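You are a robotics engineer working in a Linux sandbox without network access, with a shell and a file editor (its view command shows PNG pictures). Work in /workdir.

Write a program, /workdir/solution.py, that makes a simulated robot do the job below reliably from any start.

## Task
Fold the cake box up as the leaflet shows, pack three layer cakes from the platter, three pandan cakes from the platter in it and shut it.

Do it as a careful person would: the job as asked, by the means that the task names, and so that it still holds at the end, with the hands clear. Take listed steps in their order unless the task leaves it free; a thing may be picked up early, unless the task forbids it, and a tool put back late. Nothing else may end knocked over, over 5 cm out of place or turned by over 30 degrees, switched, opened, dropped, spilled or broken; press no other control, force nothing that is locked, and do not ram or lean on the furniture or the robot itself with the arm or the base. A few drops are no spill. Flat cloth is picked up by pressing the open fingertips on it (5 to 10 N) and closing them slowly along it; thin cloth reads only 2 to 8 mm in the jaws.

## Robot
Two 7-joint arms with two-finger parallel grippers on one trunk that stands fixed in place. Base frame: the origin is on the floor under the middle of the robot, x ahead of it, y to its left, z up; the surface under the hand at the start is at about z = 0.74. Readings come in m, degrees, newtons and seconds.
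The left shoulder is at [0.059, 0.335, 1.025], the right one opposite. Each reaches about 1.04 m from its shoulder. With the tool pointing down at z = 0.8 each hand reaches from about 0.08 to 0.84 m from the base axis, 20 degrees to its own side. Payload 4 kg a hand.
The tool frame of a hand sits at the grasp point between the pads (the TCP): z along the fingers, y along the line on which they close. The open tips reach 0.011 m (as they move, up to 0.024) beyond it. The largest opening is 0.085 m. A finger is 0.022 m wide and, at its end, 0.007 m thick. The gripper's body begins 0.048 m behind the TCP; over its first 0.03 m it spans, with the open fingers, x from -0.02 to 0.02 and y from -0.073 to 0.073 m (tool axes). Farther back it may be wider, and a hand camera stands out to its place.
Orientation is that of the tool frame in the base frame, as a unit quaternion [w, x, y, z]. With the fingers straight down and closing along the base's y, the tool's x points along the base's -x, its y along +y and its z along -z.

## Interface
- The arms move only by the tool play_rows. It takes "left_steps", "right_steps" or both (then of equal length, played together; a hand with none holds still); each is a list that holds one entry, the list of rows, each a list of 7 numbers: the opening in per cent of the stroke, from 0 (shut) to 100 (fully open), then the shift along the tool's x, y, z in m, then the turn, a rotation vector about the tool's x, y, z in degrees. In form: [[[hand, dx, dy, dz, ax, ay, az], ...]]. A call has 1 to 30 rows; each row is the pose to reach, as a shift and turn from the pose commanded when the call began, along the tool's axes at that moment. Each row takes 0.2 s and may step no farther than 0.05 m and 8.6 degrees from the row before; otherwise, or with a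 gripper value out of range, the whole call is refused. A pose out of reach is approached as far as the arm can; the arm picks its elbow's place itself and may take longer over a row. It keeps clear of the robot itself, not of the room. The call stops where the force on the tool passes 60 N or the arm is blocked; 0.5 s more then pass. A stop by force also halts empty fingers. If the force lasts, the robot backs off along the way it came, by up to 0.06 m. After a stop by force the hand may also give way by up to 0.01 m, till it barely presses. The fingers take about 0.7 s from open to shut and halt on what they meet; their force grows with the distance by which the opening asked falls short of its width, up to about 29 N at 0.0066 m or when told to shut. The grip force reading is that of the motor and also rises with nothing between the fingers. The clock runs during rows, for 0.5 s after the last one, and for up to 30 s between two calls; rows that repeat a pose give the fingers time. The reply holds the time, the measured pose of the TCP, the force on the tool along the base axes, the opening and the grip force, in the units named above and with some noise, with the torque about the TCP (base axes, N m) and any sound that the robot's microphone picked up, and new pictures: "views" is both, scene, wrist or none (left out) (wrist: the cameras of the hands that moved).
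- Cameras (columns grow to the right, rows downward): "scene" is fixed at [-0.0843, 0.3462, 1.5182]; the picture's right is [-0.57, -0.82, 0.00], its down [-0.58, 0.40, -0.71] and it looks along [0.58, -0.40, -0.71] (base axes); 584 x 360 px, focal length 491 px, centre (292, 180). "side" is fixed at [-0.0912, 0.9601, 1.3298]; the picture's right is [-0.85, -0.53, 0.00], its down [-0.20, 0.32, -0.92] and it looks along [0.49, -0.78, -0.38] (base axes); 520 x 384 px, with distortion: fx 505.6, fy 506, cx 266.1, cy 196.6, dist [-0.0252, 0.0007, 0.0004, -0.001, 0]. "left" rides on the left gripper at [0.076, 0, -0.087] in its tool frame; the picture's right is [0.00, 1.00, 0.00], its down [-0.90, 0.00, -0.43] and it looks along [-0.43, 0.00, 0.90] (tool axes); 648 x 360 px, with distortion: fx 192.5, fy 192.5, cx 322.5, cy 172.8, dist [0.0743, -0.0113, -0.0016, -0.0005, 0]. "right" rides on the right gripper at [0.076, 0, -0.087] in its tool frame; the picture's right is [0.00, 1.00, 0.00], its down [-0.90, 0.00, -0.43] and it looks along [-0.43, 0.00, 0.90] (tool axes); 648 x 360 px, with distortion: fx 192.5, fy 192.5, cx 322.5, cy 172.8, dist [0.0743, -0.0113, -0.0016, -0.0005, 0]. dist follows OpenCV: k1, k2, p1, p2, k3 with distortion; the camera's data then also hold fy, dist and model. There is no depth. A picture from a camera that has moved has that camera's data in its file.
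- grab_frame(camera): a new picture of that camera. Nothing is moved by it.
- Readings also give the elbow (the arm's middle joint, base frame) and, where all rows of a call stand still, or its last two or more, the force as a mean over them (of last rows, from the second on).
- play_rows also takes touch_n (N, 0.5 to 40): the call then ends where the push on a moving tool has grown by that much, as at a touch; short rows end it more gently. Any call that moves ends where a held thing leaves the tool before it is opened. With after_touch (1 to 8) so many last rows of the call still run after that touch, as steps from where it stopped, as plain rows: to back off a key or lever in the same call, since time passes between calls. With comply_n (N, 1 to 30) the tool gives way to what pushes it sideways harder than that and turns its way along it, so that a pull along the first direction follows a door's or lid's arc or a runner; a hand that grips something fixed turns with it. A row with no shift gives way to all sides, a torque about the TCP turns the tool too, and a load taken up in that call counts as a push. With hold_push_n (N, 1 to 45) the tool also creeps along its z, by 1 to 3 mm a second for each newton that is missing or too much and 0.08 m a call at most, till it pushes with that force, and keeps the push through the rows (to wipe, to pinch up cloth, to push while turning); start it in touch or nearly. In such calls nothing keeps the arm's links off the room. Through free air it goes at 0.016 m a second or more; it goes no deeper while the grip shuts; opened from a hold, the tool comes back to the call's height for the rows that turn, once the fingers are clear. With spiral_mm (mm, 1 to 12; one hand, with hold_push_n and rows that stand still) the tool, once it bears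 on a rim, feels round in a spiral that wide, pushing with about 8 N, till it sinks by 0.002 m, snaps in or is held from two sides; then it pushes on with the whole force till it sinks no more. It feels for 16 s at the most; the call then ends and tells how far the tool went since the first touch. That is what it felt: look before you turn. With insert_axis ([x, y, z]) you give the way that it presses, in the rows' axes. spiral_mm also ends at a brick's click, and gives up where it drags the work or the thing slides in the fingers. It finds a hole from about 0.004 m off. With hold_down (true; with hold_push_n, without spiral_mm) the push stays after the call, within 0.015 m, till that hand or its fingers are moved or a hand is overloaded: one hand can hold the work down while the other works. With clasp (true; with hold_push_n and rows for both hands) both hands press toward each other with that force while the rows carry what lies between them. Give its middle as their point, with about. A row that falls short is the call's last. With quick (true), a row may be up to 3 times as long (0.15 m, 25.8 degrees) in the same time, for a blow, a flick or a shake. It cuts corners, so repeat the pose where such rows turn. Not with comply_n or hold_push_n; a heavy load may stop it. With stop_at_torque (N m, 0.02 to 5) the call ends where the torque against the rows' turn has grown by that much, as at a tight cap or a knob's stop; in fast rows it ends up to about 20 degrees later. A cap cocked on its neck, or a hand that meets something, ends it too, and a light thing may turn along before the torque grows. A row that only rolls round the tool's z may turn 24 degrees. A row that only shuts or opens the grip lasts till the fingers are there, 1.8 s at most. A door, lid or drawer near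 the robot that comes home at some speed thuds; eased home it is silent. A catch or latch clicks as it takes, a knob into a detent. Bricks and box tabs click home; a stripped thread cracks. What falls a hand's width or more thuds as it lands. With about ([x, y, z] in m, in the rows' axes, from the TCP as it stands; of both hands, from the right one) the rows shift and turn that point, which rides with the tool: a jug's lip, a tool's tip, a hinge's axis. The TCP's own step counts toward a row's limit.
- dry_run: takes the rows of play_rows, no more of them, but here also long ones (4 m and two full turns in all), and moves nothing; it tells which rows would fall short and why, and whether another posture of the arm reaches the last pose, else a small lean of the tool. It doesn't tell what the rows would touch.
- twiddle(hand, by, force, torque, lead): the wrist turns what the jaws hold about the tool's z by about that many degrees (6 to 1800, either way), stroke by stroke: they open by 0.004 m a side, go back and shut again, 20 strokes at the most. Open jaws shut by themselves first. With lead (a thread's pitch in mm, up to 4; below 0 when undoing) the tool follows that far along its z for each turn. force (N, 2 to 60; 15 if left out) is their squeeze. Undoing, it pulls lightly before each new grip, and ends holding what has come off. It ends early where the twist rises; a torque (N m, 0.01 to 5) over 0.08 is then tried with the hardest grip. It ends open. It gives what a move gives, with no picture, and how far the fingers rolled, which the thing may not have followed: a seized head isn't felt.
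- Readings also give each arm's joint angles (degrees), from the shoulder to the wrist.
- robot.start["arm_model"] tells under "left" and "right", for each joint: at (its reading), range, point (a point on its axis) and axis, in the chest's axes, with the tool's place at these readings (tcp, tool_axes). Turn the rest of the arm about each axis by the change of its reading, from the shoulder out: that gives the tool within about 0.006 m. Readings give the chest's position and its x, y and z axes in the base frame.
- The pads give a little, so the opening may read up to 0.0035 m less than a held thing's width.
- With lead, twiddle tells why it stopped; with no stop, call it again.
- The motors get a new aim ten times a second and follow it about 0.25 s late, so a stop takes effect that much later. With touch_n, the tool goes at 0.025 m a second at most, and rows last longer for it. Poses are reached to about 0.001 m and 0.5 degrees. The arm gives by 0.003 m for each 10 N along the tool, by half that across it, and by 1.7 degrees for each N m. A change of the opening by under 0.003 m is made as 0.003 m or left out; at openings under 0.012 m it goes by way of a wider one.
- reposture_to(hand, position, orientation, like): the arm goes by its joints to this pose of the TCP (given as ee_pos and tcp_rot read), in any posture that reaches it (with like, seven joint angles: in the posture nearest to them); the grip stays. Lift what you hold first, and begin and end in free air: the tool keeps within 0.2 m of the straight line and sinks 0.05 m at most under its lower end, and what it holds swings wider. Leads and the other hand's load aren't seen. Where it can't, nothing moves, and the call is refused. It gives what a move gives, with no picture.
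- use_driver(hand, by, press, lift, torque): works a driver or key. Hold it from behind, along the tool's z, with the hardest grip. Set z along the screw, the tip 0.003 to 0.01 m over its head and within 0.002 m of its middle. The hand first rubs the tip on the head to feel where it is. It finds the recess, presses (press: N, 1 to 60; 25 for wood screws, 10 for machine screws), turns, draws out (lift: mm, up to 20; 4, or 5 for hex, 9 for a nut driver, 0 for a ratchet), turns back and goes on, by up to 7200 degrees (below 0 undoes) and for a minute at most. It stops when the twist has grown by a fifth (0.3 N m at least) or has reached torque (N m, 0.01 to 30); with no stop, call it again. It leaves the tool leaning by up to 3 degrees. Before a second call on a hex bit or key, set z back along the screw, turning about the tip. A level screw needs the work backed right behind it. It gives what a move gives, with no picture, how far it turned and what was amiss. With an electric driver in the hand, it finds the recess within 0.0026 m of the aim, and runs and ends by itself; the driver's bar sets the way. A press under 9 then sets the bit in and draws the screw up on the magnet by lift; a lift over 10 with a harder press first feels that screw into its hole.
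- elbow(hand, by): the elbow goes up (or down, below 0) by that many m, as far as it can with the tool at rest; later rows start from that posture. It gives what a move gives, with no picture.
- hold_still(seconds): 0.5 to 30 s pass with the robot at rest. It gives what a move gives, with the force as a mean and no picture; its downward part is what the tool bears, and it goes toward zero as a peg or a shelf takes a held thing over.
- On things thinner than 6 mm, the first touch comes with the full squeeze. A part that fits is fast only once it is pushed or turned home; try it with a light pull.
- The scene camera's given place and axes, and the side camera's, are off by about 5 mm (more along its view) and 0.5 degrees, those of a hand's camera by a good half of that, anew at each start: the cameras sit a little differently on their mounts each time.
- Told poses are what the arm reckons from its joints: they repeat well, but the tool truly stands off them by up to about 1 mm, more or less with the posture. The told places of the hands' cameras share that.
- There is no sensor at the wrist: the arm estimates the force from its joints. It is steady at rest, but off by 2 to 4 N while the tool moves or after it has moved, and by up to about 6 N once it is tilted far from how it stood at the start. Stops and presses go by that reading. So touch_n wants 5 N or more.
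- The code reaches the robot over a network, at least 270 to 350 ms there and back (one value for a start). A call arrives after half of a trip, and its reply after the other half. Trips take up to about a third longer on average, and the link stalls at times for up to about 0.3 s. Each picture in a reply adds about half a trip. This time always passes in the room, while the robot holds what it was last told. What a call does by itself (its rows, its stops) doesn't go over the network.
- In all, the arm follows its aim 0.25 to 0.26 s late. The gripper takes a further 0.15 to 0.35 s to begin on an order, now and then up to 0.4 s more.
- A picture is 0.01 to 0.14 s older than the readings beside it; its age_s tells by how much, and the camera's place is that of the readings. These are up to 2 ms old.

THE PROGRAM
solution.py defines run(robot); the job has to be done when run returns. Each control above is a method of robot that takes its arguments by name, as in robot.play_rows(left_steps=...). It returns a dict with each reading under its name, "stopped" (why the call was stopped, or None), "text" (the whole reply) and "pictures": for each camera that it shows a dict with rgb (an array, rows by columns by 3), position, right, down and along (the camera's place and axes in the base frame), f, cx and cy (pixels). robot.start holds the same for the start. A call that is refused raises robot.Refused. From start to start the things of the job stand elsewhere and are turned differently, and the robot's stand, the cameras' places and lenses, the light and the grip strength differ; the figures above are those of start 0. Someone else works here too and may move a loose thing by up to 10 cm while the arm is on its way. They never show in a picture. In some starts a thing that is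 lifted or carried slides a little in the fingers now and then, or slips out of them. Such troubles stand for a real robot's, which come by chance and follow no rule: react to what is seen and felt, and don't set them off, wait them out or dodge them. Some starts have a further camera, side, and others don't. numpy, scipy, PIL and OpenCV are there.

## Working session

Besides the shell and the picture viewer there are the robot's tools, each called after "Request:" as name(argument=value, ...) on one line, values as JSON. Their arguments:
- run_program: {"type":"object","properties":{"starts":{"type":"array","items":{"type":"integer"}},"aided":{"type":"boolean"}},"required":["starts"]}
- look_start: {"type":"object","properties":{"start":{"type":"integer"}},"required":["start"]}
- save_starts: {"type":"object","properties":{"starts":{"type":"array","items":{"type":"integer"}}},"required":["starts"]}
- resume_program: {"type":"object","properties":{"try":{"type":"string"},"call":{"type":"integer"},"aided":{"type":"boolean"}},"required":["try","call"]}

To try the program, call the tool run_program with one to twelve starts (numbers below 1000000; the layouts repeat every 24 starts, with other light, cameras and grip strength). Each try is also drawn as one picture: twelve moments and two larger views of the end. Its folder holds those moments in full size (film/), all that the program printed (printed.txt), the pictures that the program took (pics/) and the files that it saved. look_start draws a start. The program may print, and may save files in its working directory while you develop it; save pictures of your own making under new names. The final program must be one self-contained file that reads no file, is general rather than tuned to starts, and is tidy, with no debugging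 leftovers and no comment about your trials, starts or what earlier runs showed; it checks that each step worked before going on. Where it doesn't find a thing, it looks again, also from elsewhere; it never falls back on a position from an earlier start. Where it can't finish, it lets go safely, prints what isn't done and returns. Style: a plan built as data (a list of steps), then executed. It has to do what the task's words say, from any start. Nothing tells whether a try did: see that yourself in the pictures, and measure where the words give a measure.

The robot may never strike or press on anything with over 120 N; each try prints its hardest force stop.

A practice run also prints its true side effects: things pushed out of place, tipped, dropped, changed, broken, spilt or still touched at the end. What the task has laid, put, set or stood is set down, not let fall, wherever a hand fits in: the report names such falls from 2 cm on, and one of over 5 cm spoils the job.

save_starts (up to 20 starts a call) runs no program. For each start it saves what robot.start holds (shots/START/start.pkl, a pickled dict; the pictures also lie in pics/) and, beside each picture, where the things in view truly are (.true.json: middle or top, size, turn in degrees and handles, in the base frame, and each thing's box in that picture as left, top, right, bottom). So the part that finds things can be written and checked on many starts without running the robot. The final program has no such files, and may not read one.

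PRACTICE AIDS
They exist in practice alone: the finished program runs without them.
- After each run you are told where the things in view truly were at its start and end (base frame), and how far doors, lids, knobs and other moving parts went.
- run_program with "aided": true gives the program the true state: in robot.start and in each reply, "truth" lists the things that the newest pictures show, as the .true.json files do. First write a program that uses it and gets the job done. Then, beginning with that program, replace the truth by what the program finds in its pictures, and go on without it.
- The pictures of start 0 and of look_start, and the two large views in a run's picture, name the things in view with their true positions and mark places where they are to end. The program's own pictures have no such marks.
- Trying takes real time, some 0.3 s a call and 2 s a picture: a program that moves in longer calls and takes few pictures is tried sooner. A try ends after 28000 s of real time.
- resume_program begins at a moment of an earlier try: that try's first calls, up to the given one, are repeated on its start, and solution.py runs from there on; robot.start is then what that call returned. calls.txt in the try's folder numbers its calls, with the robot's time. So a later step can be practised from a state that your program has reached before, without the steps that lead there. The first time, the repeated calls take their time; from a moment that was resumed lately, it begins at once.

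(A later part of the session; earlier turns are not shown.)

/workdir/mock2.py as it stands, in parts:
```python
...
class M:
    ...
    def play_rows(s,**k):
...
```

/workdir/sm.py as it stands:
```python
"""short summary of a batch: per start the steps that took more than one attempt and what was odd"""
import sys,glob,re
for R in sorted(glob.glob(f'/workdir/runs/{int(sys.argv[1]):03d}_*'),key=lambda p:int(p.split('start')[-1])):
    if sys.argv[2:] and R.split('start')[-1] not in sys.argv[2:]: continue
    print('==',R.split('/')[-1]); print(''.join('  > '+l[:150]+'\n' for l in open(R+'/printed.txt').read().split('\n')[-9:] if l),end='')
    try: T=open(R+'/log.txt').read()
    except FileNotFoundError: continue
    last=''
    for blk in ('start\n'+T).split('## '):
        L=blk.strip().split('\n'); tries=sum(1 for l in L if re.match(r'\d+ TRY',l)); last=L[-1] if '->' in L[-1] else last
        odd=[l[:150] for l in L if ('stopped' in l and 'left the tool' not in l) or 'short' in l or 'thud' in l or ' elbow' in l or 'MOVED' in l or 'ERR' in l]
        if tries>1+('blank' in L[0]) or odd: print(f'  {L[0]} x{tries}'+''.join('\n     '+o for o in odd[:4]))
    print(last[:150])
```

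Request:
run_program(starts=[2,3,12,21,1,14,19,4,7,13], aided=true)

```text
start 2: the program ran to its end; ended at 880 s after 464 calls; force stops 0; side effects: none; picture: runs/057_start2/film.png
truly, at the start (base frame, m): cake box middle [0.491, -0.181, 0.741], turned 171.0 degrees; layer cake middle [0.461, 0.109, 0.755], turned 89.0 degrees; cake box inside top [0.491, -0.182, 0.743], turned 171.0 degrees; layer cake middle [0.53, 0.115, 0.755], turned 98.0 degrees; layer cake middle [0.391, 0.104, 0.755], turned 96.0 degrees; pandan cake middle [0.525, 0.184, 0.755], turned 94.0 degrees; pandan cake middle [0.455, 0.179, 0.755], turned 144.0 degrees; pandan cake middle [0.385, 0.174, 0.755], turned -166.0 degrees; platter middle [0.458, 0.143, 0.746], turned 94.0 degrees; green napkin middle [0.638, 0.341, 0.755], its own corners [[0.609, 0.32, 0.741], [0.583, 0.35, 0.77], [0.576, 0.401, 0.743], [0.734, 0.267, 0.741]], 29% lying open; cake box front wall middle [0.508, -0.081, 0.741], turned to -0.0 degrees (shut 90.0, open 0.0); cake box right front ear middle [0.393, -0.061, 0.741], turned to -0.0 degrees (shut 90.0, open 0.0); cake box right side middle [0.377, -0.162, 0.741], turned to 0.0 degrees (shut 90.0, open 0.0); cake box wall top middle [0.512, -0.053, 0.741], turned to -0.0 degrees (shut 90.0, open 0.0); cake box inner wall middle [0.516, -0.026, 0.741], turned to -0.0 degrees (shut 90.0, open 0.0); cake box back wall middle [0.475, -0.281, 0.741], turned to -0.0 degrees (shut 90.0, open 0.0)
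truly, at the end (base frame, m): cake box middle [0.434, -0.019, 0.741], turned 179.0 degrees; layer cake middle [0.485, -0.023, 0.754], turned -1.0 degrees; cake box inside top [0.434, -0.021, 0.743], turned 179.0 degrees; layer cake middle [0.433, -0.022, 0.754], turned -1.0 degrees; layer cake middle [0.38, -0.021, 0.754], turned -1.0 degrees; pandan cake middle [0.464, -0.064, 0.754], turned -150.0 degrees; pandan cake middle [0.402, -0.063, 0.754], turned 149.0 degrees; pandan cake middle [0.434, 0.021, 0.754], turned 105.0 degrees; cake box wall top middle [0.435, 0.054, 0.791], turned to 87.3 degrees (shut 90.0, open 0.0); cake box front wall middle [0.435, 0.058, 0.766], turned to 89.4 degrees (shut 90.0, open 0.0); cake box lid flap middle [0.435, 0.046, 0.77], turned to 86.9 degrees (shut 90.0, open 0.0); cake box inner wall middle [0.435, 0.051, 0.767], turned to 91.9 degrees (shut 90.0, open 0.0); cake box right front ear middle [0.373, 0.055, 0.766], turned to 89.6 degrees (shut 90.0, open 0.0); cake box left front ear middle [0.497, 0.053, 0.766], turned to 89.6 degrees (shut 90.0, open 0.0); cake box lid middle [0.434, -0.026, 0.79], turned to 92.8 degrees (shut 90.0, open 0.0); cake box back wall middle [0.433, -0.097, 0.766], turned to 87.5 degrees (shut 90.0, open 0.0)
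truly, parts that move: cake box front wall turns from 90 (shut) to 0 (open) degrees: -0 at the start, -0 to 90.6 on the way, 89.4 at the end; cake box right front ear turns from 90 (shut) to 0 (open) degrees: -0 at the start, -75.8 to 168.2 on the way, 89.6 at the end; cake box right side turns from 90 (shut) to 0 (open) degrees: 0 at the start, 0 to 160.5 on the way, 89.8 at the end; cake box wall top turns from 90 (shut) to 0 (open) degrees: -0 at the start, -0 to 95 on the way, 87.3 at the end; cake box inner wall turns from 90 (shut) to 0 (open) degrees: -0 at the start, -0.1 to 154.4 on the way, 91.9 at the end; cake box back wall turns from 90 (shut) to 0 (open) degrees: -0 at the start, -0.1 to 90.5 on the way, 87.5 at the end; cake box right back ear turns from 90 (shut) to 0 (open) degrees: 0 at the start, -75.8 to 168.8 on the way, 89.6 at the end; cake box left side turns from 90 (shut) to 0 (open) degrees: 0 at the start, 0 to 155 on the way, 89.8 at the end

start 3: the program ran to its end; ended at 942 s after 472 calls; force stops 0; side effects: none; picture: runs/057_start3/film.png
truly, at the start (base frame, m): cake box middle [0.48, -0.103, 0.741], turned -162.0 degrees; layer cake middle [0.37, 0.205, 0.755], turned -21.0 degrees; cake box inside top [0.48, -0.104, 0.743], turned -162.0 degrees; layer cake middle [0.399, 0.269, 0.755], turned -30.0 degrees; layer cake middle [0.429, 0.332, 0.755], turned -23.0 degrees; pandan cake middle [0.492, 0.303, 0.755], turned 75.0 degrees; pandan cake middle [0.463, 0.239, 0.755], turned 25.0 degrees; pandan cake middle [0.433, 0.176, 0.755], turned -25.0 degrees; green napkin middle [0.638, 0.441, 0.755], its own corners [[0.609, 0.42, 0.741], [0.583, 0.45, 0.77], [0.576, 0.501, 0.743], [0.734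, 0.367, 0.741]], 29% lying open; cake box right front ear middle [0.337, -0.042, 0.741], turned to -0.0 degrees (shut 90.0, open 0.0); cake box front wall middle [0.448, -0.007, 0.741], turned to -0.0 degrees (shut 90.0, open 0.0); cake box wall top middle [0.439, 0.02, 0.741], turned to -0.0 degrees (shut 90.0, open 0.0); cake box inner wall middle [0.43, 0.046, 0.741], turned to -0.0 degrees (shut 90.0, open 0.0); cake box right side middle [0.369, -0.139, 0.741], turned to 0.0 degrees (shut 90.0, open 0.0); platter middle [0.43, 0.255, 0.746], turned -25.0 degrees; cake box left front ear middle [0.558, 0.031, 0.741], turned to -0.0 degrees (shut 90.0, open 0.0)
truly, at the end (base frame, m): cake box middle [0.433, 0.013, 0.741], turned 179.0 degrees; layer cake middle [0.488, 0.008, 0.754], turned 179.0 degrees; cake box inside top [0.433, 0.011, 0.743], turned 179.0 degrees; layer cake middle [0.434, 0.01, 0.754], turned 179.0 degrees; layer cake middle [0.382, 0.011, 0.754], turned 179.0 degrees; pandan cake middle [0.402, -0.033, 0.754], turned 30.0 degrees; pandan cake middle [0.434, 0.051, 0.754], turned 74.0 degrees; cake box wall top middle [0.435, 0.086, 0.791], turned to 86.6 degrees (shut 90.0, open 0.0); cake box front wall middle [0.435, 0.089, 0.766], turned to 89.4 degrees (shut 90.0, open 0.0); cake box inner wall middle [0.434, 0.082, 0.767], turned to 92.5 degrees (shut 90.0, open 0.0); cake box right front ear middle [0.372, 0.087, 0.766], turned to 89.6 degrees (shut 90.0, open 0.0); cake box lid flap middle [0.434, 0.078, 0.766], turned to 85.4 degrees (shut 90.0, open 0.0); cake box left front ear middle [0.497, 0.085, 0.766], turned to 89.6 degrees (shut 90.0, open 0.0); cake box back wall middle [0.432, -0.065, 0.766], turned to 87.6 degrees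 (shut 90.0, open 0.0); cake box lid middle [0.433, 0.006, 0.788], turned to 94.3 degrees (shut 90.0, open 0.0); cake box left back ear middle [0.496, -0.062, 0.766], turned to 89.4 degrees (shut 90.0, open 0.0)
truly, parts that move: cake box right front ear turns from 90 (shut) to 0 (open) degrees: -0 at the start, -75.6 to 168.7 on the way, 89.6 at the end; cake box front wall turns from 90 (shut) to 0 (open) degrees: -0 at the start, -0 to 90.6 on the way, 89.4 at the end; cake box wall top turns from 90 (shut) to 0 (open) degrees: -0 at the start, -0 to 95 on the way, 86.6 at the end; cake box inner wall turns from 90 (shut) to 0 (open) degrees: -0 at the start, -0.1 to 154.4 on the way, 92.5 at the end; cake box right side turns from 90 (shut) to 0 (open) degrees: 0 at the start, 0 to 160.4 on the way, 89.8 at the end; cake box left front ear turns from 90 (shut) to 0 (open) degrees: -0 at the start, -64.4 to 167.5 on the way, 89.6 at the end; cake box right back ear turns from 90 (shut) to 0 (open) degrees: 0 at the start, -75.6 to 168.6 on the way, 89.4 at the end; cake box back wall turns from 90 (shut) to 0 (open) degrees: -0 at the start, -0.1 to 90.5 on the way, 87.6 at the end

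start 12: the program ran to its end; ended at 924 s after 469 calls; force stops 0; side effects: layer cake broken; picture: runs/057_start12/film.png
truly, at the start (base frame, m): cake box middle [0.488, -0.237, 0.741], turned 161.0 degrees; layer cake middle [0.642, -0.003, 0.755], turned -175.0 degrees; cake box inside top [0.487, -0.238, 0.743], turned 161.0 degrees; layer cake middle [0.636, 0.137, 0.755], turned -173.0 degrees; layer cake middle [0.639, 0.067, 0.755], turned 178.0 degrees; pandan cake middle [0.566, 0.133, 0.755], turned -177.0 degrees; pandan cake middle [0.569, 0.063, 0.755], turned -127.0 degrees; pandan cake middle [0.572, -0.007, 0.755], turned -77.0 degrees; cake box front wall middle [0.521, -0.141, 0.741], turned to -0.0 degrees (shut 90.0, open 0.0); cake box wall top middle [0.53, -0.114, 0.741], turned to -0.0 degrees (shut 90.0, open 0.0); cake box left side middle [0.598, -0.274, 0.741], turned to 0.0 degrees (shut 90.0, open 0.0); cake box inner wall middle [0.538, -0.089, 0.741], turned to -0.0 degrees (shut 90.0, open 0.0); cake box right side middle [0.378, -0.199, 0.741], turned to 0.0 degrees (shut 90.0, open 0.0); cake box left front ear middle [0.631, -0.177, 0.741], turned to -0.0 degrees (shut 90.0, open 0.0); cake box right front ear middle [0.411, -0.102, 0.741], turned to -0.0 degrees (shut 90.0, open 0.0); cake box back wall middle [0.455, -0.332, 0.741], turned to -0.0 degrees (shut 90.0, open 0.0)
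truly, at the end (base frame, m): cake box middle [0.436, -0.137, 0.741], turned 179.0 degrees; layer cake middle [0.488, -0.142, 0.754], turned 179.0 degrees; cake box inside top [0.436, -0.138, 0.743], turned 179.0 degrees; layer cake middle [0.436, -0.139, 0.754], turned 179.0 degrees; layer cake middle [0.383, -0.139, 0.754], turned 179.0 degrees; pandan cake middle [0.466, -0.182, 0.754], turned -63.0 degrees; pandan cake middle [0.403, -0.182, 0.754], turned -110.0 degrees; pandan cake middle [0.436, -0.097, 0.754], turned -167.0 degrees; cake box wall top middle [0.437, -0.063, 0.791], turned to 87.0 degrees (shut 90.0, open 0.0); cake box front wall middle [0.437, -0.06, 0.766], turned to 89.4 degrees (shut 90.0, open 0.0); cake box inner wall middle [0.437, -0.067, 0.767], turned to 92.2 degrees (shut 90.0, open 0.0); cake box right front ear middle [0.375, -0.062, 0.766], turned to 89.6 degrees (shut 90.0, open 0.0); cake box lid flap middle [0.437, -0.071, 0.764], turned to 84.7 degrees (shut 90.0, open 0.0); cake box left front ear middle [0.499, -0.064, 0.766], turned to 89.6 degrees (shut 90.0, open 0.0); cake box lid middle [0.436, -0.144, 0.787], turned to 95.0 degrees (shut 90.0, open 0.0); cake box back wall middle [0.434, -0.214, 0.766], turned to 87.6 degrees (shut 90.0, open 0.0)
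truly, parts that move: cake box front wall turns from 90 (shut) to 0 (open) degrees: -0 at the start, -0 to 91.1 on the way, 89.4 at the end; cake box wall top turns from 90 (shut) to 0 (open) degrees: -0 at the start, -0 to 95 on the way, 87 at the end; cake box left side turns from 90 (shut) to 0 (open) degrees: 0 at the start, 0 to 159.6 on the way, 89.8 at the end; cake box inner wall turns from 90 (shut) to 0 (open) degrees: -0 at the start, -0 to 154.4 on the way, 92.2 at the end; cake box right side turns from 90 (shut) to 0 (open) degrees: 0 at the start, 0 to 159.7 on the way, 89.8 at the end; cake box left front ear turns from 90 (shut) to 0 (open) degrees: -0 at the start, -70 to 168.2 on the way, 89.6 at the end; cake box right front ear turns from 90 (shut) to 0 (open) degrees: -0 at the start, -71.3 to 169.1 on the way, 89.6 at the end; cake box back wall turns from 90 (shut) to 0 (open) degrees: -0 at the start, -0.1 to 90.5 on the way, 87.6 at the end

start 21: the program ran to its end; ended at 936 s after 470 calls; force stops 0; side effects: layer cake broken; picture: runs/057_start21/film.png
truly, at the start (base frame, m): cake box middle [0.519, -0.319, 0.741], turned 168.0 degrees; layer cake middle [0.54, -0.07, 0.755], turned 115.0 degrees; cake box inside top [0.519, -0.321, 0.743], turned 168.0 degrees; layer cake middle [0.604, -0.042, 0.755], turned 108.0 degrees; layer cake middle [0.669, -0.014, 0.755], turned 117.0 degrees; pandan cake middle [0.577, 0.022, 0.755], turned 163.0 degrees; pandan cake middle [0.512, -0.005, 0.755], turned -147.0 degrees; pandan cake middle [0.641, 0.05, 0.755], turned 113.0 degrees; platter middle [0.591, -0.011, 0.746], turned 113.0 degrees; cake box front wall middle [0.541, -0.22, 0.741], turned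 to -0.0 degrees (shut 90.0, open 0.0); cake box left side middle [0.633, -0.344, 0.741], turned to 0.0 degrees (shut 90.0, open 0.0); cake box wall top middle [0.547, -0.193, 0.741], turned to -0.0 degrees (shut 90.0, open 0.0); cake box left front ear middle [0.655, -0.244, 0.741], turned to -0.0 degrees (shut 90.0, open 0.0); cake box back wall middle [0.498, -0.418, 0.741], turned to -0.0 degrees (shut 90.0, open 0.0); cake box inner wall middle [0.553, -0.166, 0.741], turned to -0.0 degrees (shut 90.0, open 0.0); cake box right side middle [0.406, -0.294, 0.741], turned to 0.0 degrees (shut 90.0, open 0.0)
truly, at the end (base frame, m): cake box middle [0.434, -0.207, 0.741], turned 179.0 degrees; layer cake middle [0.487, -0.21, 0.754], turned 0.0 degrees; cake box inside top [0.434, -0.208, 0.743], turned 179.0 degrees; layer cake middle [0.434, -0.21, 0.754], turned 0.0 degrees; layer cake middle [0.382, -0.21, 0.754], turned 0.0 degrees; pandan cake middle [0.464, -0.252, 0.754], turned -119.0 degrees; pandan cake middle [0.403, -0.251, 0.754], turned 180.0 degrees; pandan cake middle [0.435, -0.168, 0.754], turned 135.0 degrees; cake box wall top middle [0.435, -0.133, 0.791], turned to 87.2 degrees (shut 90.0, open 0.0); cake box front wall middle [0.435, -0.13, 0.766], turned to 89.4 degrees (shut 90.0, open 0.0); cake box inner wall middle [0.435, -0.137, 0.767], turned to 92.0 degrees (shut 90.0, open 0.0); cake box right front ear middle [0.372, -0.132, 0.766], turned to 89.6 degrees (shut 90.0, open 0.0); cake box lid flap middle [0.435, -0.141, 0.765], turned to 85.3 degrees (shut 90.0, open 0.0); cake box left front ear middle [0.497, -0.134, 0.766], turned to 89.6 degrees (shut 90.0, open 0.0); cake box lid middle [0.434, -0.214, 0.788], turned to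 94.4 degrees (shut 90.0, open 0.0); cake box back wall middle [0.433, -0.284, 0.766], turned to 87.6 degrees (shut 90.0, open 0.0)
truly, parts that move: cake box front wall turns from 90 (shut) to 0 (open) degrees: -0 at the start, -0.1 to 90.6 on the way, 89.4 at the end; cake box left side turns from 90 (shut) to 0 (open) degrees: 0 at the start, 0 to 160.6 on the way, 89.8 at the end; cake box wall top turns from 90 (shut) to 0 (open) degrees: -0 at the start, -0 to 95 on the way, 87.2 at the end; cake box left front ear turns from 90 (shut) to 0 (open) degrees: -0 at the start, -76.5 to 168.6 on the way, 89.6 at the end; cake box back wall turns from 90 (shut) to 0 (open) degrees: -0 at the start, -0 to 90.5 on the way, 87.6 at the end; cake box inner wall turns from 90 (shut) to 0 (open) degrees: -0 at the start, -0 to 154.4 on the way, 92 at the end; cake box right side turns from 90 (shut) to 0 (open) degrees: 0 at the start, 0 to 159.9 on the way, 89.8 at the end; cake box right front ear turns from 90 (shut) to 0 (open) degrees: -0 at the start, -73 to 168.1 on the way, 89.6 at the end

start 1: the program ran to its end; ended at 923 s after 456 calls; force stops 0; side effects: layer cake broken; picture: runs/057_start1/film.png
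truly, at the start (base frame, m): cake box middle [0.479, -0.254, 0.741], turned -178.0 degrees; layer cake middle [0.533, -0.017, 0.755], turned 88.0 degrees; cake box inside top [0.479, -0.256, 0.743], turned -178.0 degrees; layer cake middle [0.603, -0.014, 0.755], turned 97.0 degrees; layer cake middle [0.463, -0.021, 0.755], turned 95.0 degrees; pandan cake middle [0.599, 0.056, 0.755], turned 93.0 degrees; pandan cake middle [0.46, 0.049, 0.755], turned -167.0 degrees; pandan cake middle [0.529, 0.053, 0.755], turned 143.0 degrees; cake box back wall middle [0.483, -0.355, 0.741], turned to -0.0 degrees (shut 90.0, open 0.0); cake box left back ear middle [0.599, -0.35, 0.741], turned to 0.0 degrees (shut 90.0, open 0.0); cake box left side middle [0.595, -0.249, 0.741], turned to 0.0 degrees (shut 90.0, open 0.0); cake box lid middle [0.487, -0.451, 0.741], turned to 0.0 degrees (shut 90.0, open 0.0); cake box left lid wing middle [0.593, -0.45, 0.741], turned to 0.0 degrees (shut 90.0, open 0.0); cake box right back ear middle [0.367, -0.359, 0.741], turned to 0.0 degrees (shut 90.0, open 0.0); cake box front wall middle [0.475, -0.153, 0.741], turned to -0.0 degrees (shut 90.0, open 0.0); cake box left front ear middle [0.591, -0.147, 0.741], turned to -0.0 degrees (shut 90.0, open 0.0)
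truly, at the end (base frame, m): cake box middle [0.435, -0.141, 0.741], turned 179.0 degrees; layer cake middle [0.487, -0.145, 0.754], turned -1.0 degrees; cake box inside top [0.435, -0.143, 0.743], turned 179.0 degrees; layer cake middle [0.434, -0.144, 0.754], turned -1.0 degrees; layer cake middle [0.383, -0.144, 0.754], turned -1.0 degrees; pandan cake middle [0.465, -0.188, 0.754], turned -136.0 degrees; pandan cake middle [0.403, -0.187, 0.754], turned 166.0 degrees; pandan cake middle [0.435, -0.102, 0.754], turned 105.0 degrees; cake box wall top middle [0.436, -0.067, 0.791], turned to 87.0 degrees (shut 90.0, open 0.0); cake box front wall middle [0.436, -0.064, 0.766], turned to 89.4 degrees (shut 90.0, open 0.0); cake box inner wall middle [0.436, -0.071, 0.767], turned to 92.2 degrees (shut 90.0, open 0.0); cake box right front ear middle [0.373, -0.067, 0.766], turned to 89.6 degrees (shut 90.0, open 0.0); cake box lid flap middle [0.436, -0.076, 0.767], turned to 85.8 degrees (shut 90.0, open 0.0); cake box left front ear middle [0.498, -0.068, 0.766], turned to 89.6 degrees (shut 90.0, open 0.0); cake box lid middle [0.435, -0.148, 0.789], turned to 93.9 degrees (shut 90.0, open 0.0); cake box back wall middle [0.434, -0.219, 0.766], turned to 87.6 degrees (shut 90.0, open 0.0)
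truly, parts that move: cake box back wall turns from 90 (shut) to 0 (open) degrees: -0 at the start, -0.1 to 90.5 on the way, 87.6 at the end; cake box left back ear turns from 90 (shut) to 0 (open) degrees: 0 at the start, -74.7 to 169 on the way, 90 at the end; cake box left side turns from 90 (shut) to 0 (open) degrees: 0 at the start, 0 to 160.3 on the way, 89.8 at the end; cake box lid turns from 90 (shut) to 0 (open) degrees: 0 at the start, -0.4 to 93.9 on the way, 93.9 at the end; cake box left lid wing turns from 90 (shut) to 0 (open) degrees: 0 at the start, 0 to 172 on the way, 92.4 at the end; cake box right back ear turns from 90 (shut) to 0 (open) degrees: 0 at the start, -73.4 to 168.5 on the way, 90.1 at the end; cake box front wall turns from 90 (shut) to 0 (open) degrees: -0 at the start, -0 to 90.6 on the way, 89.4 at the end; cake box left front ear turns from 90 (shut) to 0 (open) degrees: -0 at the start, -74.7 to 168.2 on the way, 89.6 at the end

start 14: the program ran to its end; ended at 895 s after 452 calls; force stops 0; side effects: none; picture: runs/057_start14/film.png
truly, at the start (base frame, m): cake box middle [0.473, -0.287, 0.741], turned -171.0 degrees; layer cake middle [0.56, 0.023, 0.755], turned 74.0 degrees; cake box inside top [0.473, -0.289, 0.743], turned -171.0 degrees; layer cake middle [0.494, 0.047, 0.755], turned 65.0 degrees; layer cake middle [0.428, 0.07, 0.755], turned 72.0 degrees; pandan cake middle [0.584, 0.089, 0.755], turned 70.0 degrees; pandan cake middle [0.452, 0.136, 0.755], turned 170.0 degrees; pandan cake middle [0.518, 0.113, 0.755], turned 120.0 degrees; cake box front wall middle [0.457, -0.187, 0.741], turned to -0.0 degrees (shut 90.0, open 0.0); cake box wall top middle [0.453, -0.159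, 0.741], turned to -0.0 degrees (shut 90.0, open 0.0); cake box left side middle [0.587, -0.27, 0.741], turned to 0.0 degrees (shut 90.0, open 0.0); platter middle [0.506, 0.079, 0.746], turned 70.0 degrees; cake box back wall middle [0.488, -0.387, 0.741], turned to -0.0 degrees (shut 90.0, open 0.0); cake box right side middle [0.358, -0.304, 0.741], turned to 0.0 degrees (shut 90.0, open 0.0); cake box inner wall middle [0.449, -0.132, 0.741], turned to -0.0 degrees (shut 90.0, open 0.0); cake box left front ear middle [0.572, -0.168, 0.741], turned to -0.0 degrees (shut 90.0, open 0.0)
truly, at the end (base frame, m): cake box middle [0.435, -0.094, 0.741], turned 179.0 degrees; layer cake middle [0.486, -0.097, 0.754], turned -1.0 degrees; cake box inside top [0.435, -0.096, 0.743], turned 179.0 degrees; layer cake middle [0.434, -0.097, 0.754], turned -1.0 degrees; layer cake middle [0.383, -0.095, 0.754], turned -1.0 degrees; pandan cake middle [0.466, -0.14, 0.754], turned 135.0 degrees; pandan cake middle [0.405, -0.138, 0.754], turned 180.0 degrees; pandan cake middle [0.436, -0.056, 0.754], turned 89.0 degrees; cake box wall top middle [0.436, -0.021, 0.791], turned to 87.5 degrees (shut 90.0, open 0.0); cake box front wall middle [0.436, -0.017, 0.766], turned to 89.4 degrees (shut 90.0, open 0.0); cake box lid flap middle [0.436, -0.029, 0.768], turned to 86.5 degrees (shut 90.0, open 0.0); cake box inner wall middle [0.436, -0.024, 0.767], turned to 91.7 degrees (shut 90.0, open 0.0); cake box right front ear middle [0.374, -0.02, 0.766], turned to 89.6 degrees (shut 90.0, open 0.0); cake box left front ear middle [0.499, -0.022, 0.766], turned to 89.6 degrees (shut 90.0, open 0.0); cake box lid middle [0.435, -0.101, 0.789], turned to 93.3 degrees (shut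 90.0, open 0.0); cake box back wall middle [0.434, -0.172, 0.766], turned to 87.5 degrees (shut 90.0, open 0.0)
truly, parts that move: cake box front wall turns from 90 (shut) to 0 (open) degrees: -0 at the start, -0 to 90.6 on the way, 89.4 at the end; cake box wall top turns from 90 (shut) to 0 (open) degrees: -0 at the start, -0 to 95 on the way, 87.5 at the end; cake box left side turns from 90 (shut) to 0 (open) degrees: 0 at the start, 0 to 160 on the way, 89.8 at the end; cake box back wall turns from 90 (shut) to 0 (open) degrees: -0 at the start, -0.1 to 90.6 on the way, 87.5 at the end; cake box right side turns from 90 (shut) to 0 (open) degrees: 0 at the start, 0 to 160.4 on the way, 89.8 at the end; cake box inner wall turns from 90 (shut) to 0 (open) degrees: -0 at the start, -0 to 154.4 on the way, 91.7 at the end; cake box left front ear turns from 90 (shut) to 0 (open) degrees: -0 at the start, -72.6 to 169.1 on the way, 89.6 at the end; cake box right front ear turns from 90 (shut) to 0 (open) degrees: -0 at the start, -75.1 to 168.5 on the way, 89.6 at the end

start 19: the program ran to its end; ended at 914 s after 453 calls; force stops 0; side effects: none; picture: runs/057_start19/film.png
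truly, at the start (base frame, m): cake box middle [0.504, -0.165, 0.741], turned -170.0 degrees; layer cake middle [0.379, 0.296, 0.755], turned -40.0 degrees; cake box inside top [0.504, -0.167, 0.743], turned -170.0 degrees; layer cake middle [0.332, 0.244, 0.755], turned -47.0 degrees; layer cake middle [0.285, 0.192, 0.755], turned -38.0 degrees; pandan cake middle [0.337, 0.145, 0.755], turned -42.0 degrees; pandan cake middle [0.431, 0.249, 0.755], turned 58.0 degrees; pandan cake middle [0.384, 0.197, 0.755], turned 8.0 degrees; cake box front wall middle [0.486, -0.066, 0.741], turned to -0.0 degrees (shut 90.0, open 0.0); cake box wall top middle [0.481, -0.038, 0.741], turned to -0.0 degrees (shut 90.0, open 0.0); cake box left front ear middle [0.6, -0.043, 0.741], turned to -0.0 degrees (shut 90.0, open 0.0); cake box inner wall middle [0.476, -0.011, 0.741], turned to 0.0 degrees (shut 90.0, open 0.0); cake box left side middle [0.618, -0.144, 0.741], turned to 0.0 degrees (shut 90.0, open 0.0); cake box right front ear middle [0.371, -0.085, 0.741], turned to -0.0 degrees (shut 90.0, open 0.0); cake box right side middle [0.39, -0.186, 0.741], turned to 0.0 degrees (shut 90.0, open 0.0); cake box back wall middle [0.522, -0.265, 0.741], turned to -0.0 degrees (shut 90.0, open 0.0)
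truly, at the end (base frame, m): cake box middle [0.436, 0.001, 0.741], turned -180.0 degrees; layer cake middle [0.49, -0.001, 0.754], turned 180.0 degrees; cake box inside top [0.436, 0.0, 0.743], turned -180.0 degrees; layer cake middle [0.434, -0.001, 0.754], turned 180.0 degrees; layer cake middle [0.381, -0.001, 0.754], turned 180.0 degrees; pandan cake middle [0.466, -0.045, 0.754], turned -14.0 degrees; pandan cake middle [0.404, -0.044, 0.754], turned 14.0 degrees; pandan cake middle [0.436, 0.039, 0.754], turned 62.0 degrees; cake box wall top middle [0.436, 0.075, 0.791], turned to 87.3 degrees (shut 90.0, open 0.0); cake box front wall middle [0.436, 0.078, 0.766], turned to 89.4 degrees (shut 90.0, open 0.0); cake box inner wall middle [0.436, 0.071, 0.767], turned to 91.9 degrees (shut 90.0, open 0.0); cake box right front ear middle [0.374, 0.075, 0.766], turned to 89.6 degrees (shut 90.0, open 0.0); cake box lid flap middle [0.436, 0.067, 0.766], turned to 85.4 degrees (shut 90.0, open 0.0); cake box left front ear middle [0.498, 0.075, 0.766], turned to 89.6 degrees (shut 90.0, open 0.0); cake box lid middle [0.436, -0.006, 0.788], turned to 94.3 degrees (shut 90.0, open 0.0); cake box back wall middle [0.437, -0.076, 0.766], turned to 87.6 degrees (shut 90.0, open 0.0)
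truly, parts that move: cake box front wall turns from 90 (shut) to 0 (open) degrees: -0 at the start, -0 to 90.9 on the way, 89.4 at the end; cake box wall top turns from 90 (shut) to 0 (open) degrees: -0 at the start, -0 to 95 on the way, 87.3 at the end; cake box left front ear turns from 90 (shut) to 0 (open) degrees: -0 at the start, -69.7 to 170.4 on the way, 89.6 at the end; cake box inner wall turns from 90 (shut) to 0 (open) degrees: 0 at the start, 0 to 154.4 on the way, 91.9 at the end; cake box left side turns from 90 (shut) to 0 (open) degrees: 0 at the start, 0 to 159.6 on the way, 89.8 at the end; cake box right front ear turns from 90 (shut) to 0 (open) degrees: -0 at the start, -76.2 to 169.1 on the way, 89.6 at the end; cake box right side turns from 90 (shut) to 0 (open) degrees: 0 at the start, 0 to 160.6 on the way, 89.8 at the end; cake box back wall turns from 90 (shut) to 0 (open) degrees: -0 at the start, -0.1 to 90.5 on the way, 87.6 at the end

start 4: the program ran to its end; ended at 945 s after 472 calls; force stops 0; side effects: layer cake broken; picture: runs/057_start4/film.png
truly, at the start (base frame, m): cake box middle [0.507, -0.235, 0.741], turned 159.0 degrees; layer cake middle [0.403, 0.145, 0.755], turned 117.0 degrees; cake box inside top [0.506, -0.237, 0.743], turned 159.0 degrees; layer cake middle [0.53, 0.204, 0.755], turned 119.0 degrees; layer cake middle [0.466, 0.175, 0.755], turned 110.0 degrees; pandan cake middle [0.501, 0.267, 0.755], turned 115.0 degrees; pandan cake middle [0.437, 0.238, 0.755], turned 165.0 degrees; pandan cake middle [0.373, 0.209, 0.755], turned -145.0 degrees; cake box wall top middle [0.552, -0.114, 0.741], turned to -0.0 degrees (shut 90.0, open 0.0); cake box inner wall middle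 [0.562, -0.089, 0.741], turned to -0.0 degrees (shut 90.0, open 0.0); cake box front wall middle [0.543, -0.14, 0.741], turned to -0.0 degrees (shut 90.0, open 0.0); cake box right front ear middle [0.434, -0.099, 0.741], turned to -0.0 degrees (shut 90.0, open 0.0); cake box left front ear middle [0.652, -0.18, 0.741], turned to -0.0 degrees (shut 90.0, open 0.0); cake box right side middle [0.398, -0.194, 0.741], turned to 0.0 degrees (shut 90.0, open 0.0); platter middle [0.452, 0.205, 0.746], turned 115.0 degrees; cake box left side middle [0.616, -0.276, 0.741], turned to 0.0 degrees (shut 90.0, open 0.0)
truly, at the end (base frame, m): cake box middle [0.436, 0.004, 0.741], turned 179.0 degrees; layer cake middle [0.488, 0.001, 0.754], turned -1.0 degrees; cake box inside top [0.436, 0.002, 0.743], turned 179.0 degrees; layer cake middle [0.435, 0.0, 0.754], turned -1.0 degrees; layer cake middle [0.383, 0.002, 0.754], turned -1.0 degrees; pandan cake middle [0.466, -0.042, 0.754], turned -139.0 degrees; pandan cake middle [0.403, -0.041, 0.754], turned 166.0 degrees; pandan cake middle [0.436, 0.043, 0.754], turned 119.0 degrees; cake box wall top middle [0.437, 0.078, 0.791], turned to 87.5 degrees (shut 90.0, open 0.0); cake box front wall middle [0.437, 0.081, 0.766], turned to 89.4 degrees (shut 90.0, open 0.0); cake box lid flap middle [0.437, 0.069, 0.769], turned to 86.6 degrees (shut 90.0, open 0.0); cake box inner wall middle [0.437, 0.074, 0.767], turned to 91.6 degrees (shut 90.0, open 0.0); cake box right front ear middle [0.374, 0.078, 0.766], turned to 89.6 degrees (shut 90.0, open 0.0); cake box left front ear middle [0.499, 0.077, 0.766], turned to 89.6 degrees (shut 90.0, open 0.0); cake box lid middle [0.436, -0.003, 0.79], turned to 93.1 degrees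 (shut 90.0, open 0.0); cake box back wall middle [0.435, -0.074, 0.766], turned to 87.5 degrees (shut 90.0, open 0.0)
truly, parts that move: cake box wall top turns from 90 (shut) to 0 (open) degrees: -0 at the start, -0 to 95 on the way, 87.5 at the end; cake box inner wall turns from 90 (shut) to 0 (open) degrees: -0 at the start, -0.1 to 154.4 on the way, 91.6 at the end; cake box front wall turns from 90 (shut) to 0 (open) degrees: -0 at the start, -0 to 90.9 on the way, 89.4 at the end; cake box right front ear turns from 90 (shut) to 0 (open) degrees: -0 at the start, -74.9 to 169.5 on the way, 89.6 at the end; cake box left front ear turns from 90 (shut) to 0 (open) degrees: -0 at the start, -73 to 167.6 on the way, 89.6 at the end; cake box right side turns from 90 (shut) to 0 (open) degrees: 0 at the start, 0 to 160.3 on the way, 89.8 at the end; cake box left side turns from 90 (shut) to 0 (open) degrees: 0 at the start, 0 to 160 on the way, 89.8 at the end; cake box right back ear turns from 90 (shut) to 0 (open) degrees: 0 at the start, -74.9 to 168.4 on the way, 89.9 at the end

start 7: the program ran to its end; ended at 962 s after 482 calls; force stops 1, the hardest at 60 N; side effects: none; picture: runs/057_start7/film.png
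truly, at the start (base frame, m): cake box middle [0.569, -0.185, 0.741], turned -163.0 degrees; layer cake middle [0.614, 0.108, 0.755], turned 111.0 degrees; cake box inside top [0.57, -0.187, 0.743], turned -163.0 degrees; layer cake middle [0.48, 0.068, 0.755], turned 109.0 degrees; layer cake middle [0.547, 0.088, 0.755], turned 102.0 degrees; pandan cake middle [0.594, 0.175, 0.755], turned 107.0 degrees; pandan cake middle [0.527, 0.155, 0.755], turned 157.0 degrees; pandan cake middle [0.46, 0.135, 0.755], turned -153.0 degrees; cake box right front ear middle [0.428, -0.121, 0.741], turned to -0.0 degrees (shut 90.0, open 0.0); cake box right side middle [0.458, -0.219, 0.741], turned to 0.0 degrees (shut 90.0, open 0.0); cake box front wall middle [0.54, -0.088, 0.741], turned to -0.0 degrees (shut 90.0, open 0.0); cake box wall top middle [0.532, -0.062, 0.741], turned to -0.0 degrees (shut 90.0, open 0.0); cake box inner wall middle [0.524, -0.035, 0.741], turned to 0.0 degrees (shut 90.0, open 0.0); platter middle [0.537, 0.121, 0.746], turned 107.0 degrees; cake box right back ear middle [0.487, -0.315, 0.741], turned to 0.0 degrees (shut 90.0, open 0.0); cake box back wall middle [0.598, -0.282, 0.741], turned to -0.0 degrees (shut 90.0, open 0.0)
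truly, at the end (base frame, m): cake box middle [0.44, -0.072, 0.741], turned -180.0 degrees; layer cake middle [0.492, -0.076, 0.754], turned 0.0 degrees; cake box inside top [0.44, -0.073, 0.743], turned -180.0 degrees; layer cake middle [0.44, -0.076, 0.754], turned 0.0 degrees; layer cake middle [0.387, -0.076, 0.754], turned 0.0 degrees; pandan cake middle [0.471, -0.117, 0.754], turned -135.0 degrees; pandan cake middle [0.409, -0.118, 0.754], turned 166.0 degrees; pandan cake middle [0.44, -0.034, 0.754], turned 119.0 degrees; cake box wall top middle [0.44, 0.002, 0.791], turned to 85.3 degrees (shut 90.0, open 0.0); cake box front wall middle [0.44, 0.005, 0.766], turned to 89.4 degrees (shut 90.0, open 0.0); cake box inner wall middle [0.44, -0.002, 0.767], turned to 93.8 degrees (shut 90.0, open 0.0); cake box right front ear middle [0.378, 0.002, 0.766], turned to 89.6 degrees (shut 90.0, open 0.0); cake box lid flap middle [0.44, -0.006, 0.764], turned to 84.7 degrees (shut 90.0, open 0.0); cake box left front ear middle [0.502, 0.002, 0.766], turned to 89.6 degrees (shut 90.0, open 0.0); cake box lid middle [0.44, -0.079, 0.787], turned to 95.0 degrees (shut 90.0, open 0.0); cake box back wall middle [0.44, -0.149, 0.766], turned to 87.6 degrees (shut 90.0, open 0.0)
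truly, parts that move: cake box right front ear turns from 90 (shut) to 0 (open) degrees: -0 at the start, -73.5 to 169.2 on the way, 89.6 at the end; cake box right side turns from 90 (shut) to 0 (open) degrees: 0 at the start, 0 to 160.1 on the way, 89.8 at the end; cake box front wall turns from 90 (shut) to 0 (open) degrees: -0 at the start, -0 to 90.8 on the way, 89.4 at the end; cake box wall top turns from 90 (shut) to 0 (open) degrees: -0 at the start, -0 to 95 on the way, 85.3 at the end; cake box inner wall turns from 90 (shut) to 0 (open) degrees: 0 at the start, -0.1 to 154.4 on the way, 93.8 at the end; cake box right back ear turns from 90 (shut) to 0 (open) degrees: 0 at the start, -73.5 to 168.9 on the way, 89.4 at the end; cake box back wall turns from 90 (shut) to 0 (open) degrees: -0 at the start, -0.2 to 90.5 on the way, 87.6 at the end; cake box lid turns from 90 (shut) to 0 (open) degrees: 0 at the start, -0.4 to 95 on the way, 95 at the end
fold the flap: stopped in row 4 (left hand): the force on the tool passed its limit at 60 N (the readings are from after the stop); the commanded pose is now the measured one

start 13: the program ran to its end; ended at 1002 s after 493 calls; force stops 0; side effects: none; picture: runs/057_start13/film.png
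truly, at the start (base frame, m): cake box middle [0.401, -0.13, 0.741], turned 157.0 degrees; layer cake middle [0.439, 0.259, 0.755], turned -103.0 degrees; cake box inside top [0.4, -0.132, 0.743], turned 157.0 degrees; layer cake middle [0.508, 0.249, 0.755], turned -96.0 degrees; layer cake middle [0.37, 0.269, 0.755], turned -94.0 degrees; pandan cake middle [0.36, 0.2, 0.755], turned -98.0 degrees; pandan cake middle [0.498, 0.18, 0.755], turned 2.0 degrees; pandan cake middle [0.429, 0.19, 0.755], turned -48.0 degrees; cake box front wall middle [0.44, -0.037, 0.741], turned to -0.0 degrees (shut 90.0, open 0.0); cake box wall top middle [0.451, -0.011, 0.741], turned to -0.0 degrees (shut 90.0, open 0.0); cake box left front ear middle [0.547, -0.081, 0.741], turned to -0.0 degrees (shut 90.0, open 0.0); cake box inner wall middle [0.461, 0.014, 0.741], turned to -0.0 degrees (shut 90.0, open 0.0); cake box left side middle [0.508, -0.175, 0.741], turned to -0.0 degrees (shut 90.0, open 0.0); cake box right front ear middle [0.333, 0.009, 0.741], turned to -0.0 degrees (shut 90.0, open 0.0); cake box right side middle [0.294, -0.086, 0.741], turned to -0.0 degrees (shut 90.0, open 0.0); cake box back wall middle [0.362, -0.224, 0.741], turned to -0.0 degrees (shut 90.0, open 0.0)
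truly, at the end (base frame, m): cake box middle [0.435, 0.012, 0.741], turned -180.0 degrees; layer cake middle [0.486, 0.009, 0.754], turned -180.0 degrees; cake box inside top [0.435, 0.01, 0.743], turned -180.0 degrees; layer cake middle [0.434, 0.009, 0.754], turned 180.0 degrees; layer cake middle [0.382, 0.009, 0.754], turned -180.0 degrees; pandan cake middle [0.465, -0.033, 0.754], turned -31.0 degrees; pandan cake middle [0.403, -0.034, 0.754], turned 14.0 degrees; pandan cake middle [0.434, 0.051, 0.754], turned -90.0 degrees; cake box wall top middle [0.435, 0.086, 0.791], turned to 86.8 degrees (shut 90.0, open 0.0); cake box front wall middle [0.435, 0.089, 0.766], turned to 89.4 degrees (shut 90.0, open 0.0); cake box inner wall middle [0.435, 0.082, 0.767], turned to 92.3 degrees (shut 90.0, open 0.0); cake box right front ear middle [0.372, 0.085, 0.766], turned to 89.6 degrees (shut 90.0, open 0.0); cake box lid flap middle [0.435, 0.077, 0.765], turned to 85.2 degrees (shut 90.0, open 0.0); cake box left front ear middle [0.497, 0.086, 0.766], turned to 89.6 degrees (shut 90.0, open 0.0); cake box lid middle [0.435, 0.005, 0.788], turned to 94.5 degrees (shut 90.0, open 0.0); cake box back wall middle [0.435, -0.065, 0.766], turned to 87.6 degrees (shut 90.0, open 0.0)
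truly, parts that move: cake box front wall turns from 90 (shut) to 0 (open) degrees: -0 at the start, -0 to 91.2 on the way, 89.4 at the end; cake box wall top turns from 90 (shut) to 0 (open) degrees: -0 at the start, -0 to 95 on the way, 86.8 at the end; cake box left front ear turns from 90 (shut) to 0 (open) degrees: -0 at the start, -65.6 to 167.5 on the way, 89.6 at the end; cake box inner wall turns from 90 (shut) to 0 (open) degrees: -0 at the start, -0 to 154.4 on the way, 92.3 at the end; cake box left side turns from 90 (shut) to 0 (open) degrees: -0 at the start, -0 to 158.2 on the way, 89.8 at the end; cake box right front ear turns from 90 (shut) to 0 (open) degrees: -0 at the start, -74.9 to 169 on the way, 89.6 at the end; cake box right side turns from 90 (shut) to 0 (open) degrees: -0 at the start, -0 to 160.3 on the way, 89.8 at the end; cake box back wall turns from 90 (shut) to 0 (open) degrees: -0 at the start, -0.1 to 90.5 on the way, 87.6 at the end
pack pandan cake 3: the cake has left the jaws
```

```bash
cd /workdir; python3 sm.py 57 | cut -c1-170; for s in 12 21 1 4 2 3 14 19 7 13; do echo "== $s"; sed -n '/## pack layer cake 1/,/## swing/p' runs/057_start$s/log.txt | grep -E 'grasp|##' | sed -E 's/^## pack (.).* cake (.)/\n\1\2:/; s/^[0-9]+ grasp:[0-9]+ .*(cake\[[^]]*\]) t([0-9]+) (w[0-9.]+) (g[0-9.]+)(.{0,12}).*/\3 \4 t\2\5;/' | tr -d '\n' | cut -c1-300; echo; done
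```

```text
== 057_start1
   -> True 0.435 -0.141 179.0 FW=89 TOP=87 IW=179 RS=90 LS=90 RFE=90 LFE=90 RBE=90 LBE=90 BW=88 LID=94 RW=92 LW=92 FL=86 elb [ 0.17 -0.34  1.43]
== 057_start2
   -> True 0.434 -0.019 179.0 FW=89 TOP=87 IW=179 RS=90 LS=90 RFE=90 LFE=90 RBE=90 LBE=90 BW=88 LID=93 RW=92 LW=92 FL=87 elb [ 0.18 -0.31  1.43]
== 057_start3
  pack pandan cake 1 x1
     403 MOVED pandan cake [0.407 0.214 0.755] tilt 0
     404 MOVED pandan cake [0.401 0.222 0.755] tilt 0
   -> True 0.433 0.013 179.0 FW=89 TOP=87 IW=179 RS=90 LS=90 RFE=90 LFE=90 RBE=89 LBE=89 BW=88 LID=94 RW=92 LW=92 FL=85 elb [ 0.19 -0.3   1.42]
== 057_start4
  pack layer cake 2 x1
     368 MOVED layer cake [0.436 0.169 0.755] tilt 0
   -> True 0.436 0.004 179.0 FW=89 TOP=88 IW=179 RS=90 LS=90 RFE=90 LFE=90 RBE=90 LBE=90 BW=88 LID=93 RW=92 LW=92 FL=87 elb [ 0.19 -0.3   1.42]
== 057_start7
  > fold the flap: stopped in row 4 (left hand): the force on the tool passed its limit at 60 N (the readings are from after the stop); the commanded pose
  fold the flap x1
     325 fold_edge:454 FL=41 (31 -4 2 9 t0)  stopped in row 4 (left hand): the force on the tool passed its limit at 60 N (the readings are from after the 
  move the tray x2
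   -> True 0.440 -0.072 180.0 FW=89 TOP=85 IW=179 RS=90 LS=90 RFE=90 LFE=90 RBE=89 LBE=89 BW=88 LID=95 RW=92 LW=93 FL=85 elb [ 0.18 -0.33  1.43]
== 057_start12
  pack layer cake 3 x1
     380 MOVED layer cake [0.624 0.108 0.755] tilt 0
   -> True 0.436 -0.137 179.0 FW=89 TOP=87 IW=179 RS=90 LS=90 RFE=90 LFE=90 RBE=89 LBE=89 BW=88 LID=95 RW=92 LW=92 FL=85 elb [ 0.17 -0.35  1.43]
== 057_start13
  > pack pandan cake 3: the cake has left the jaws
  lay the blank ready x3
  pack pandan cake 3 x2
   -> True 0.435 0.012 180.0 FW=89 TOP=87 IW=179 RS=90 LS=90 RFE=90 LFE=90 RBE=90 LBE=90 BW=88 LID=94 RW=92 LW=93 FL=85 elb [ 0.2  -0.33  1.42]
== 057_start14
   -> True 0.435 -0.094 179.0 FW=89 TOP=88 IW=179 RS=90 LS=90 RFE=90 LFE=90 RBE=90 LBE=90 BW=88 LID=93 RW=92 LW=92 FL=86 elb [ 0.17 -0.33  1.43]
== 057_start19
   -> True 0.436 0.001 180.0 FW=89 TOP=87 IW=179 RS=90 LS=90 RFE=90 LFE=90 RBE=90 LBE=90 BW=88 LID=94 RW=92 LW=92 FL=85 elb [ 0.19 -0.31  1.42]
== 057_start21
   -> True 0.434 -0.207 179.0 FW=89 TOP=87 IW=179 RS=90 LS=90 RFE=90 LFE=90 RBE=90 LBE=90 BW=88 LID=94 RW=91 LW=93 FL=85 elb [ 0.17 -0.35  1.43]
== 12
l1:w25.5 g6.0 t0 ;l2:w26.4 g4.3 t0 ;l3:w26.4 g0.0 t0 stopped in ;w26.4 g0.6 t0 ;w25.2 g1.2 t0 ;w24.1 g3.0 t0 ;p1:w37.1 g1.8 t0 ;p2:w36.5 g3.4 t0 ;p3:w36.8 g1.1 t0 stopped in ;w36.8 g1.9 t0 ;## swing the lid over and tuck its flap in

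== 21
l1:w26.5 g0.1 t0 stopped in ;w26.9 g1.4 t0 ;w25.3 g1.7 t0 ;l2:w26.5 g0.1 t0 stopped in ;w26.9 g1.1 t0 ;w25.3 g1.4 t0 ;w23.9 g2.6 t0 ;l3:w26.9 g3.1 t0 ;p1:w33.1 g19.7 t0 ;p2:w36.8 g1.7 t0 ;p3:w37.3 g2.1 t0 ;## swing the lid over and tuck its flap in

== 1
l1:w25.5 g0.1 t0 stopped in ;w26.1 g0.3 t0 ;w25.2 g1.1 t0 ;w23.2 g2.6 t0 ;l2:w25.5 g6.1 t0 ;l3:w25.5 g6.9 t0 ;p1:w36.0 g3.7 t0 ;p2:w36.5 g2.7 t0 ;p3:w36.8 g0.5 t0 stopped in ;w37.1 g1.2 t0 ;w35.7 g2.4 t0 ;## swing the lid over and tuck its flap in

== 4
l1:w26.4 g0.3 t0 stopped in ;w26.4 g0.8 t0 ;w25.2 g3.4 t0 ;l2:w26.4 g0.1 t0 stopped in ;w26.4 g0.6 t0 ;w25.2 g1.7 t0 ;l3:w27.3 g3.5 t0 ;p1:w35.7 g4.7 t0 ;p2:w36.9 g1.8 t0 ;p3:w36.0 g3.8 t0 ;## swing the lid over and tuck its flap in

== 2
l1:w26.4 g4.0 t0 ;l2:w26.4 g3.4 t0 ;l3:w26.4 g3.3 t0 ;p1:w37.1 g2.6 t0 ;p2:w36.5 g2.9 t0 ;p3:w36.5 g3.0 t0 ;## swing the lid over and tuck its flap in

== 3
l1:w26.0 g3.8 t0 ;l2:w26.0 g3.8 t0 ;l3:w26.0 g3.4 t0 ;p1:w35.9 g3.0 t0 ;p2:w35.9 g3.0 t0 ;p3:w36.3 g2.3 t0 ;## swing the lid over and tuck its flap in

== 14
l1:w26.9 g2.7 t0 ;l2:w26.9 g2.5 t0 ;l3:w26.9 g2.5 t0 ;p1:w36.7 g1.9 t0 ;p2:w36.7 g2.3 t0 ;p3:w36.4 g1.6 t0 ;## swing the lid over and tuck its flap in

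== 19
l1:w27.3 g3.1 t0 ;l2:w27.3 g3.3 t0 ;l3:w27.3 g3.0 t0 ;p1:w37.1 g1.4 t0 ;w36.3 g3.0 t0 ;p2:w37.1 g2.5 t0 ;p3:w37.1 g9.2 t0 ;## swing the lid over and tuck its flap in

== 7
l1:w27.3 g3.3 t0 ;l2:w27.3 g3.4 t0 ;l3:w27.3 g2.8 t0 ;p1:w37.1 g2.4 t0 ;p2:w37.1 g2.1 t0 ;p3:w37.1 g2.5 t0 ;## swing the lid over and tuck its flap in

== 13
l1:w26.9 g2.8 t0 ;l2:w25.9 g4.2 t0 ;l3:w26.9 g2.6 t0 ;p1:w35.8 g2.9 t0 ;p2:w36.8 g1.7 t0 ;p3:w35.2 g15.3 t0 ;w35.8 g0.7 t0 ;w35.2 g0.4 t0 ;w34.6 g1.3 t0 ;w32.3 g4.1 t0 ;## swing the lid over and tuck its flap in
```

```bash
cd /workdir; cat > solution.py <<'E'
import json
def run(robot):
    def go(*ws,dz=0): return robot.play_rows(left_steps=[[[w/0.85,0,0,dz,0,0,0] for w in ws]])
    out={}
    styles={'one row':[[26]],'three same':[[26]*3],'steps':[[33,29.5,26]],'calls 5':[[31],[26]],'calls 3.5':[[29.5],[26]],'six same':[[26]*6]}
    for k in range(14):
        for name,calls in styles.items():
            r=go(44,44); t=r['clock']; rec=[r['left_width']*1000]
            for c in calls:
                r=go(*c); rec+=[r['left_width']*1000,r['left_gripper_force'],r['clock']-t]; t=r['clock']
            r=robot.hold_still(seconds=0.5); rec+=[r['left_width']*1000]
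            out.setdefault(name,[]).append([round(v,1) for v in rec])
    json.dump(out,open('g.json','w'))
E
```

```text
(no output)
```

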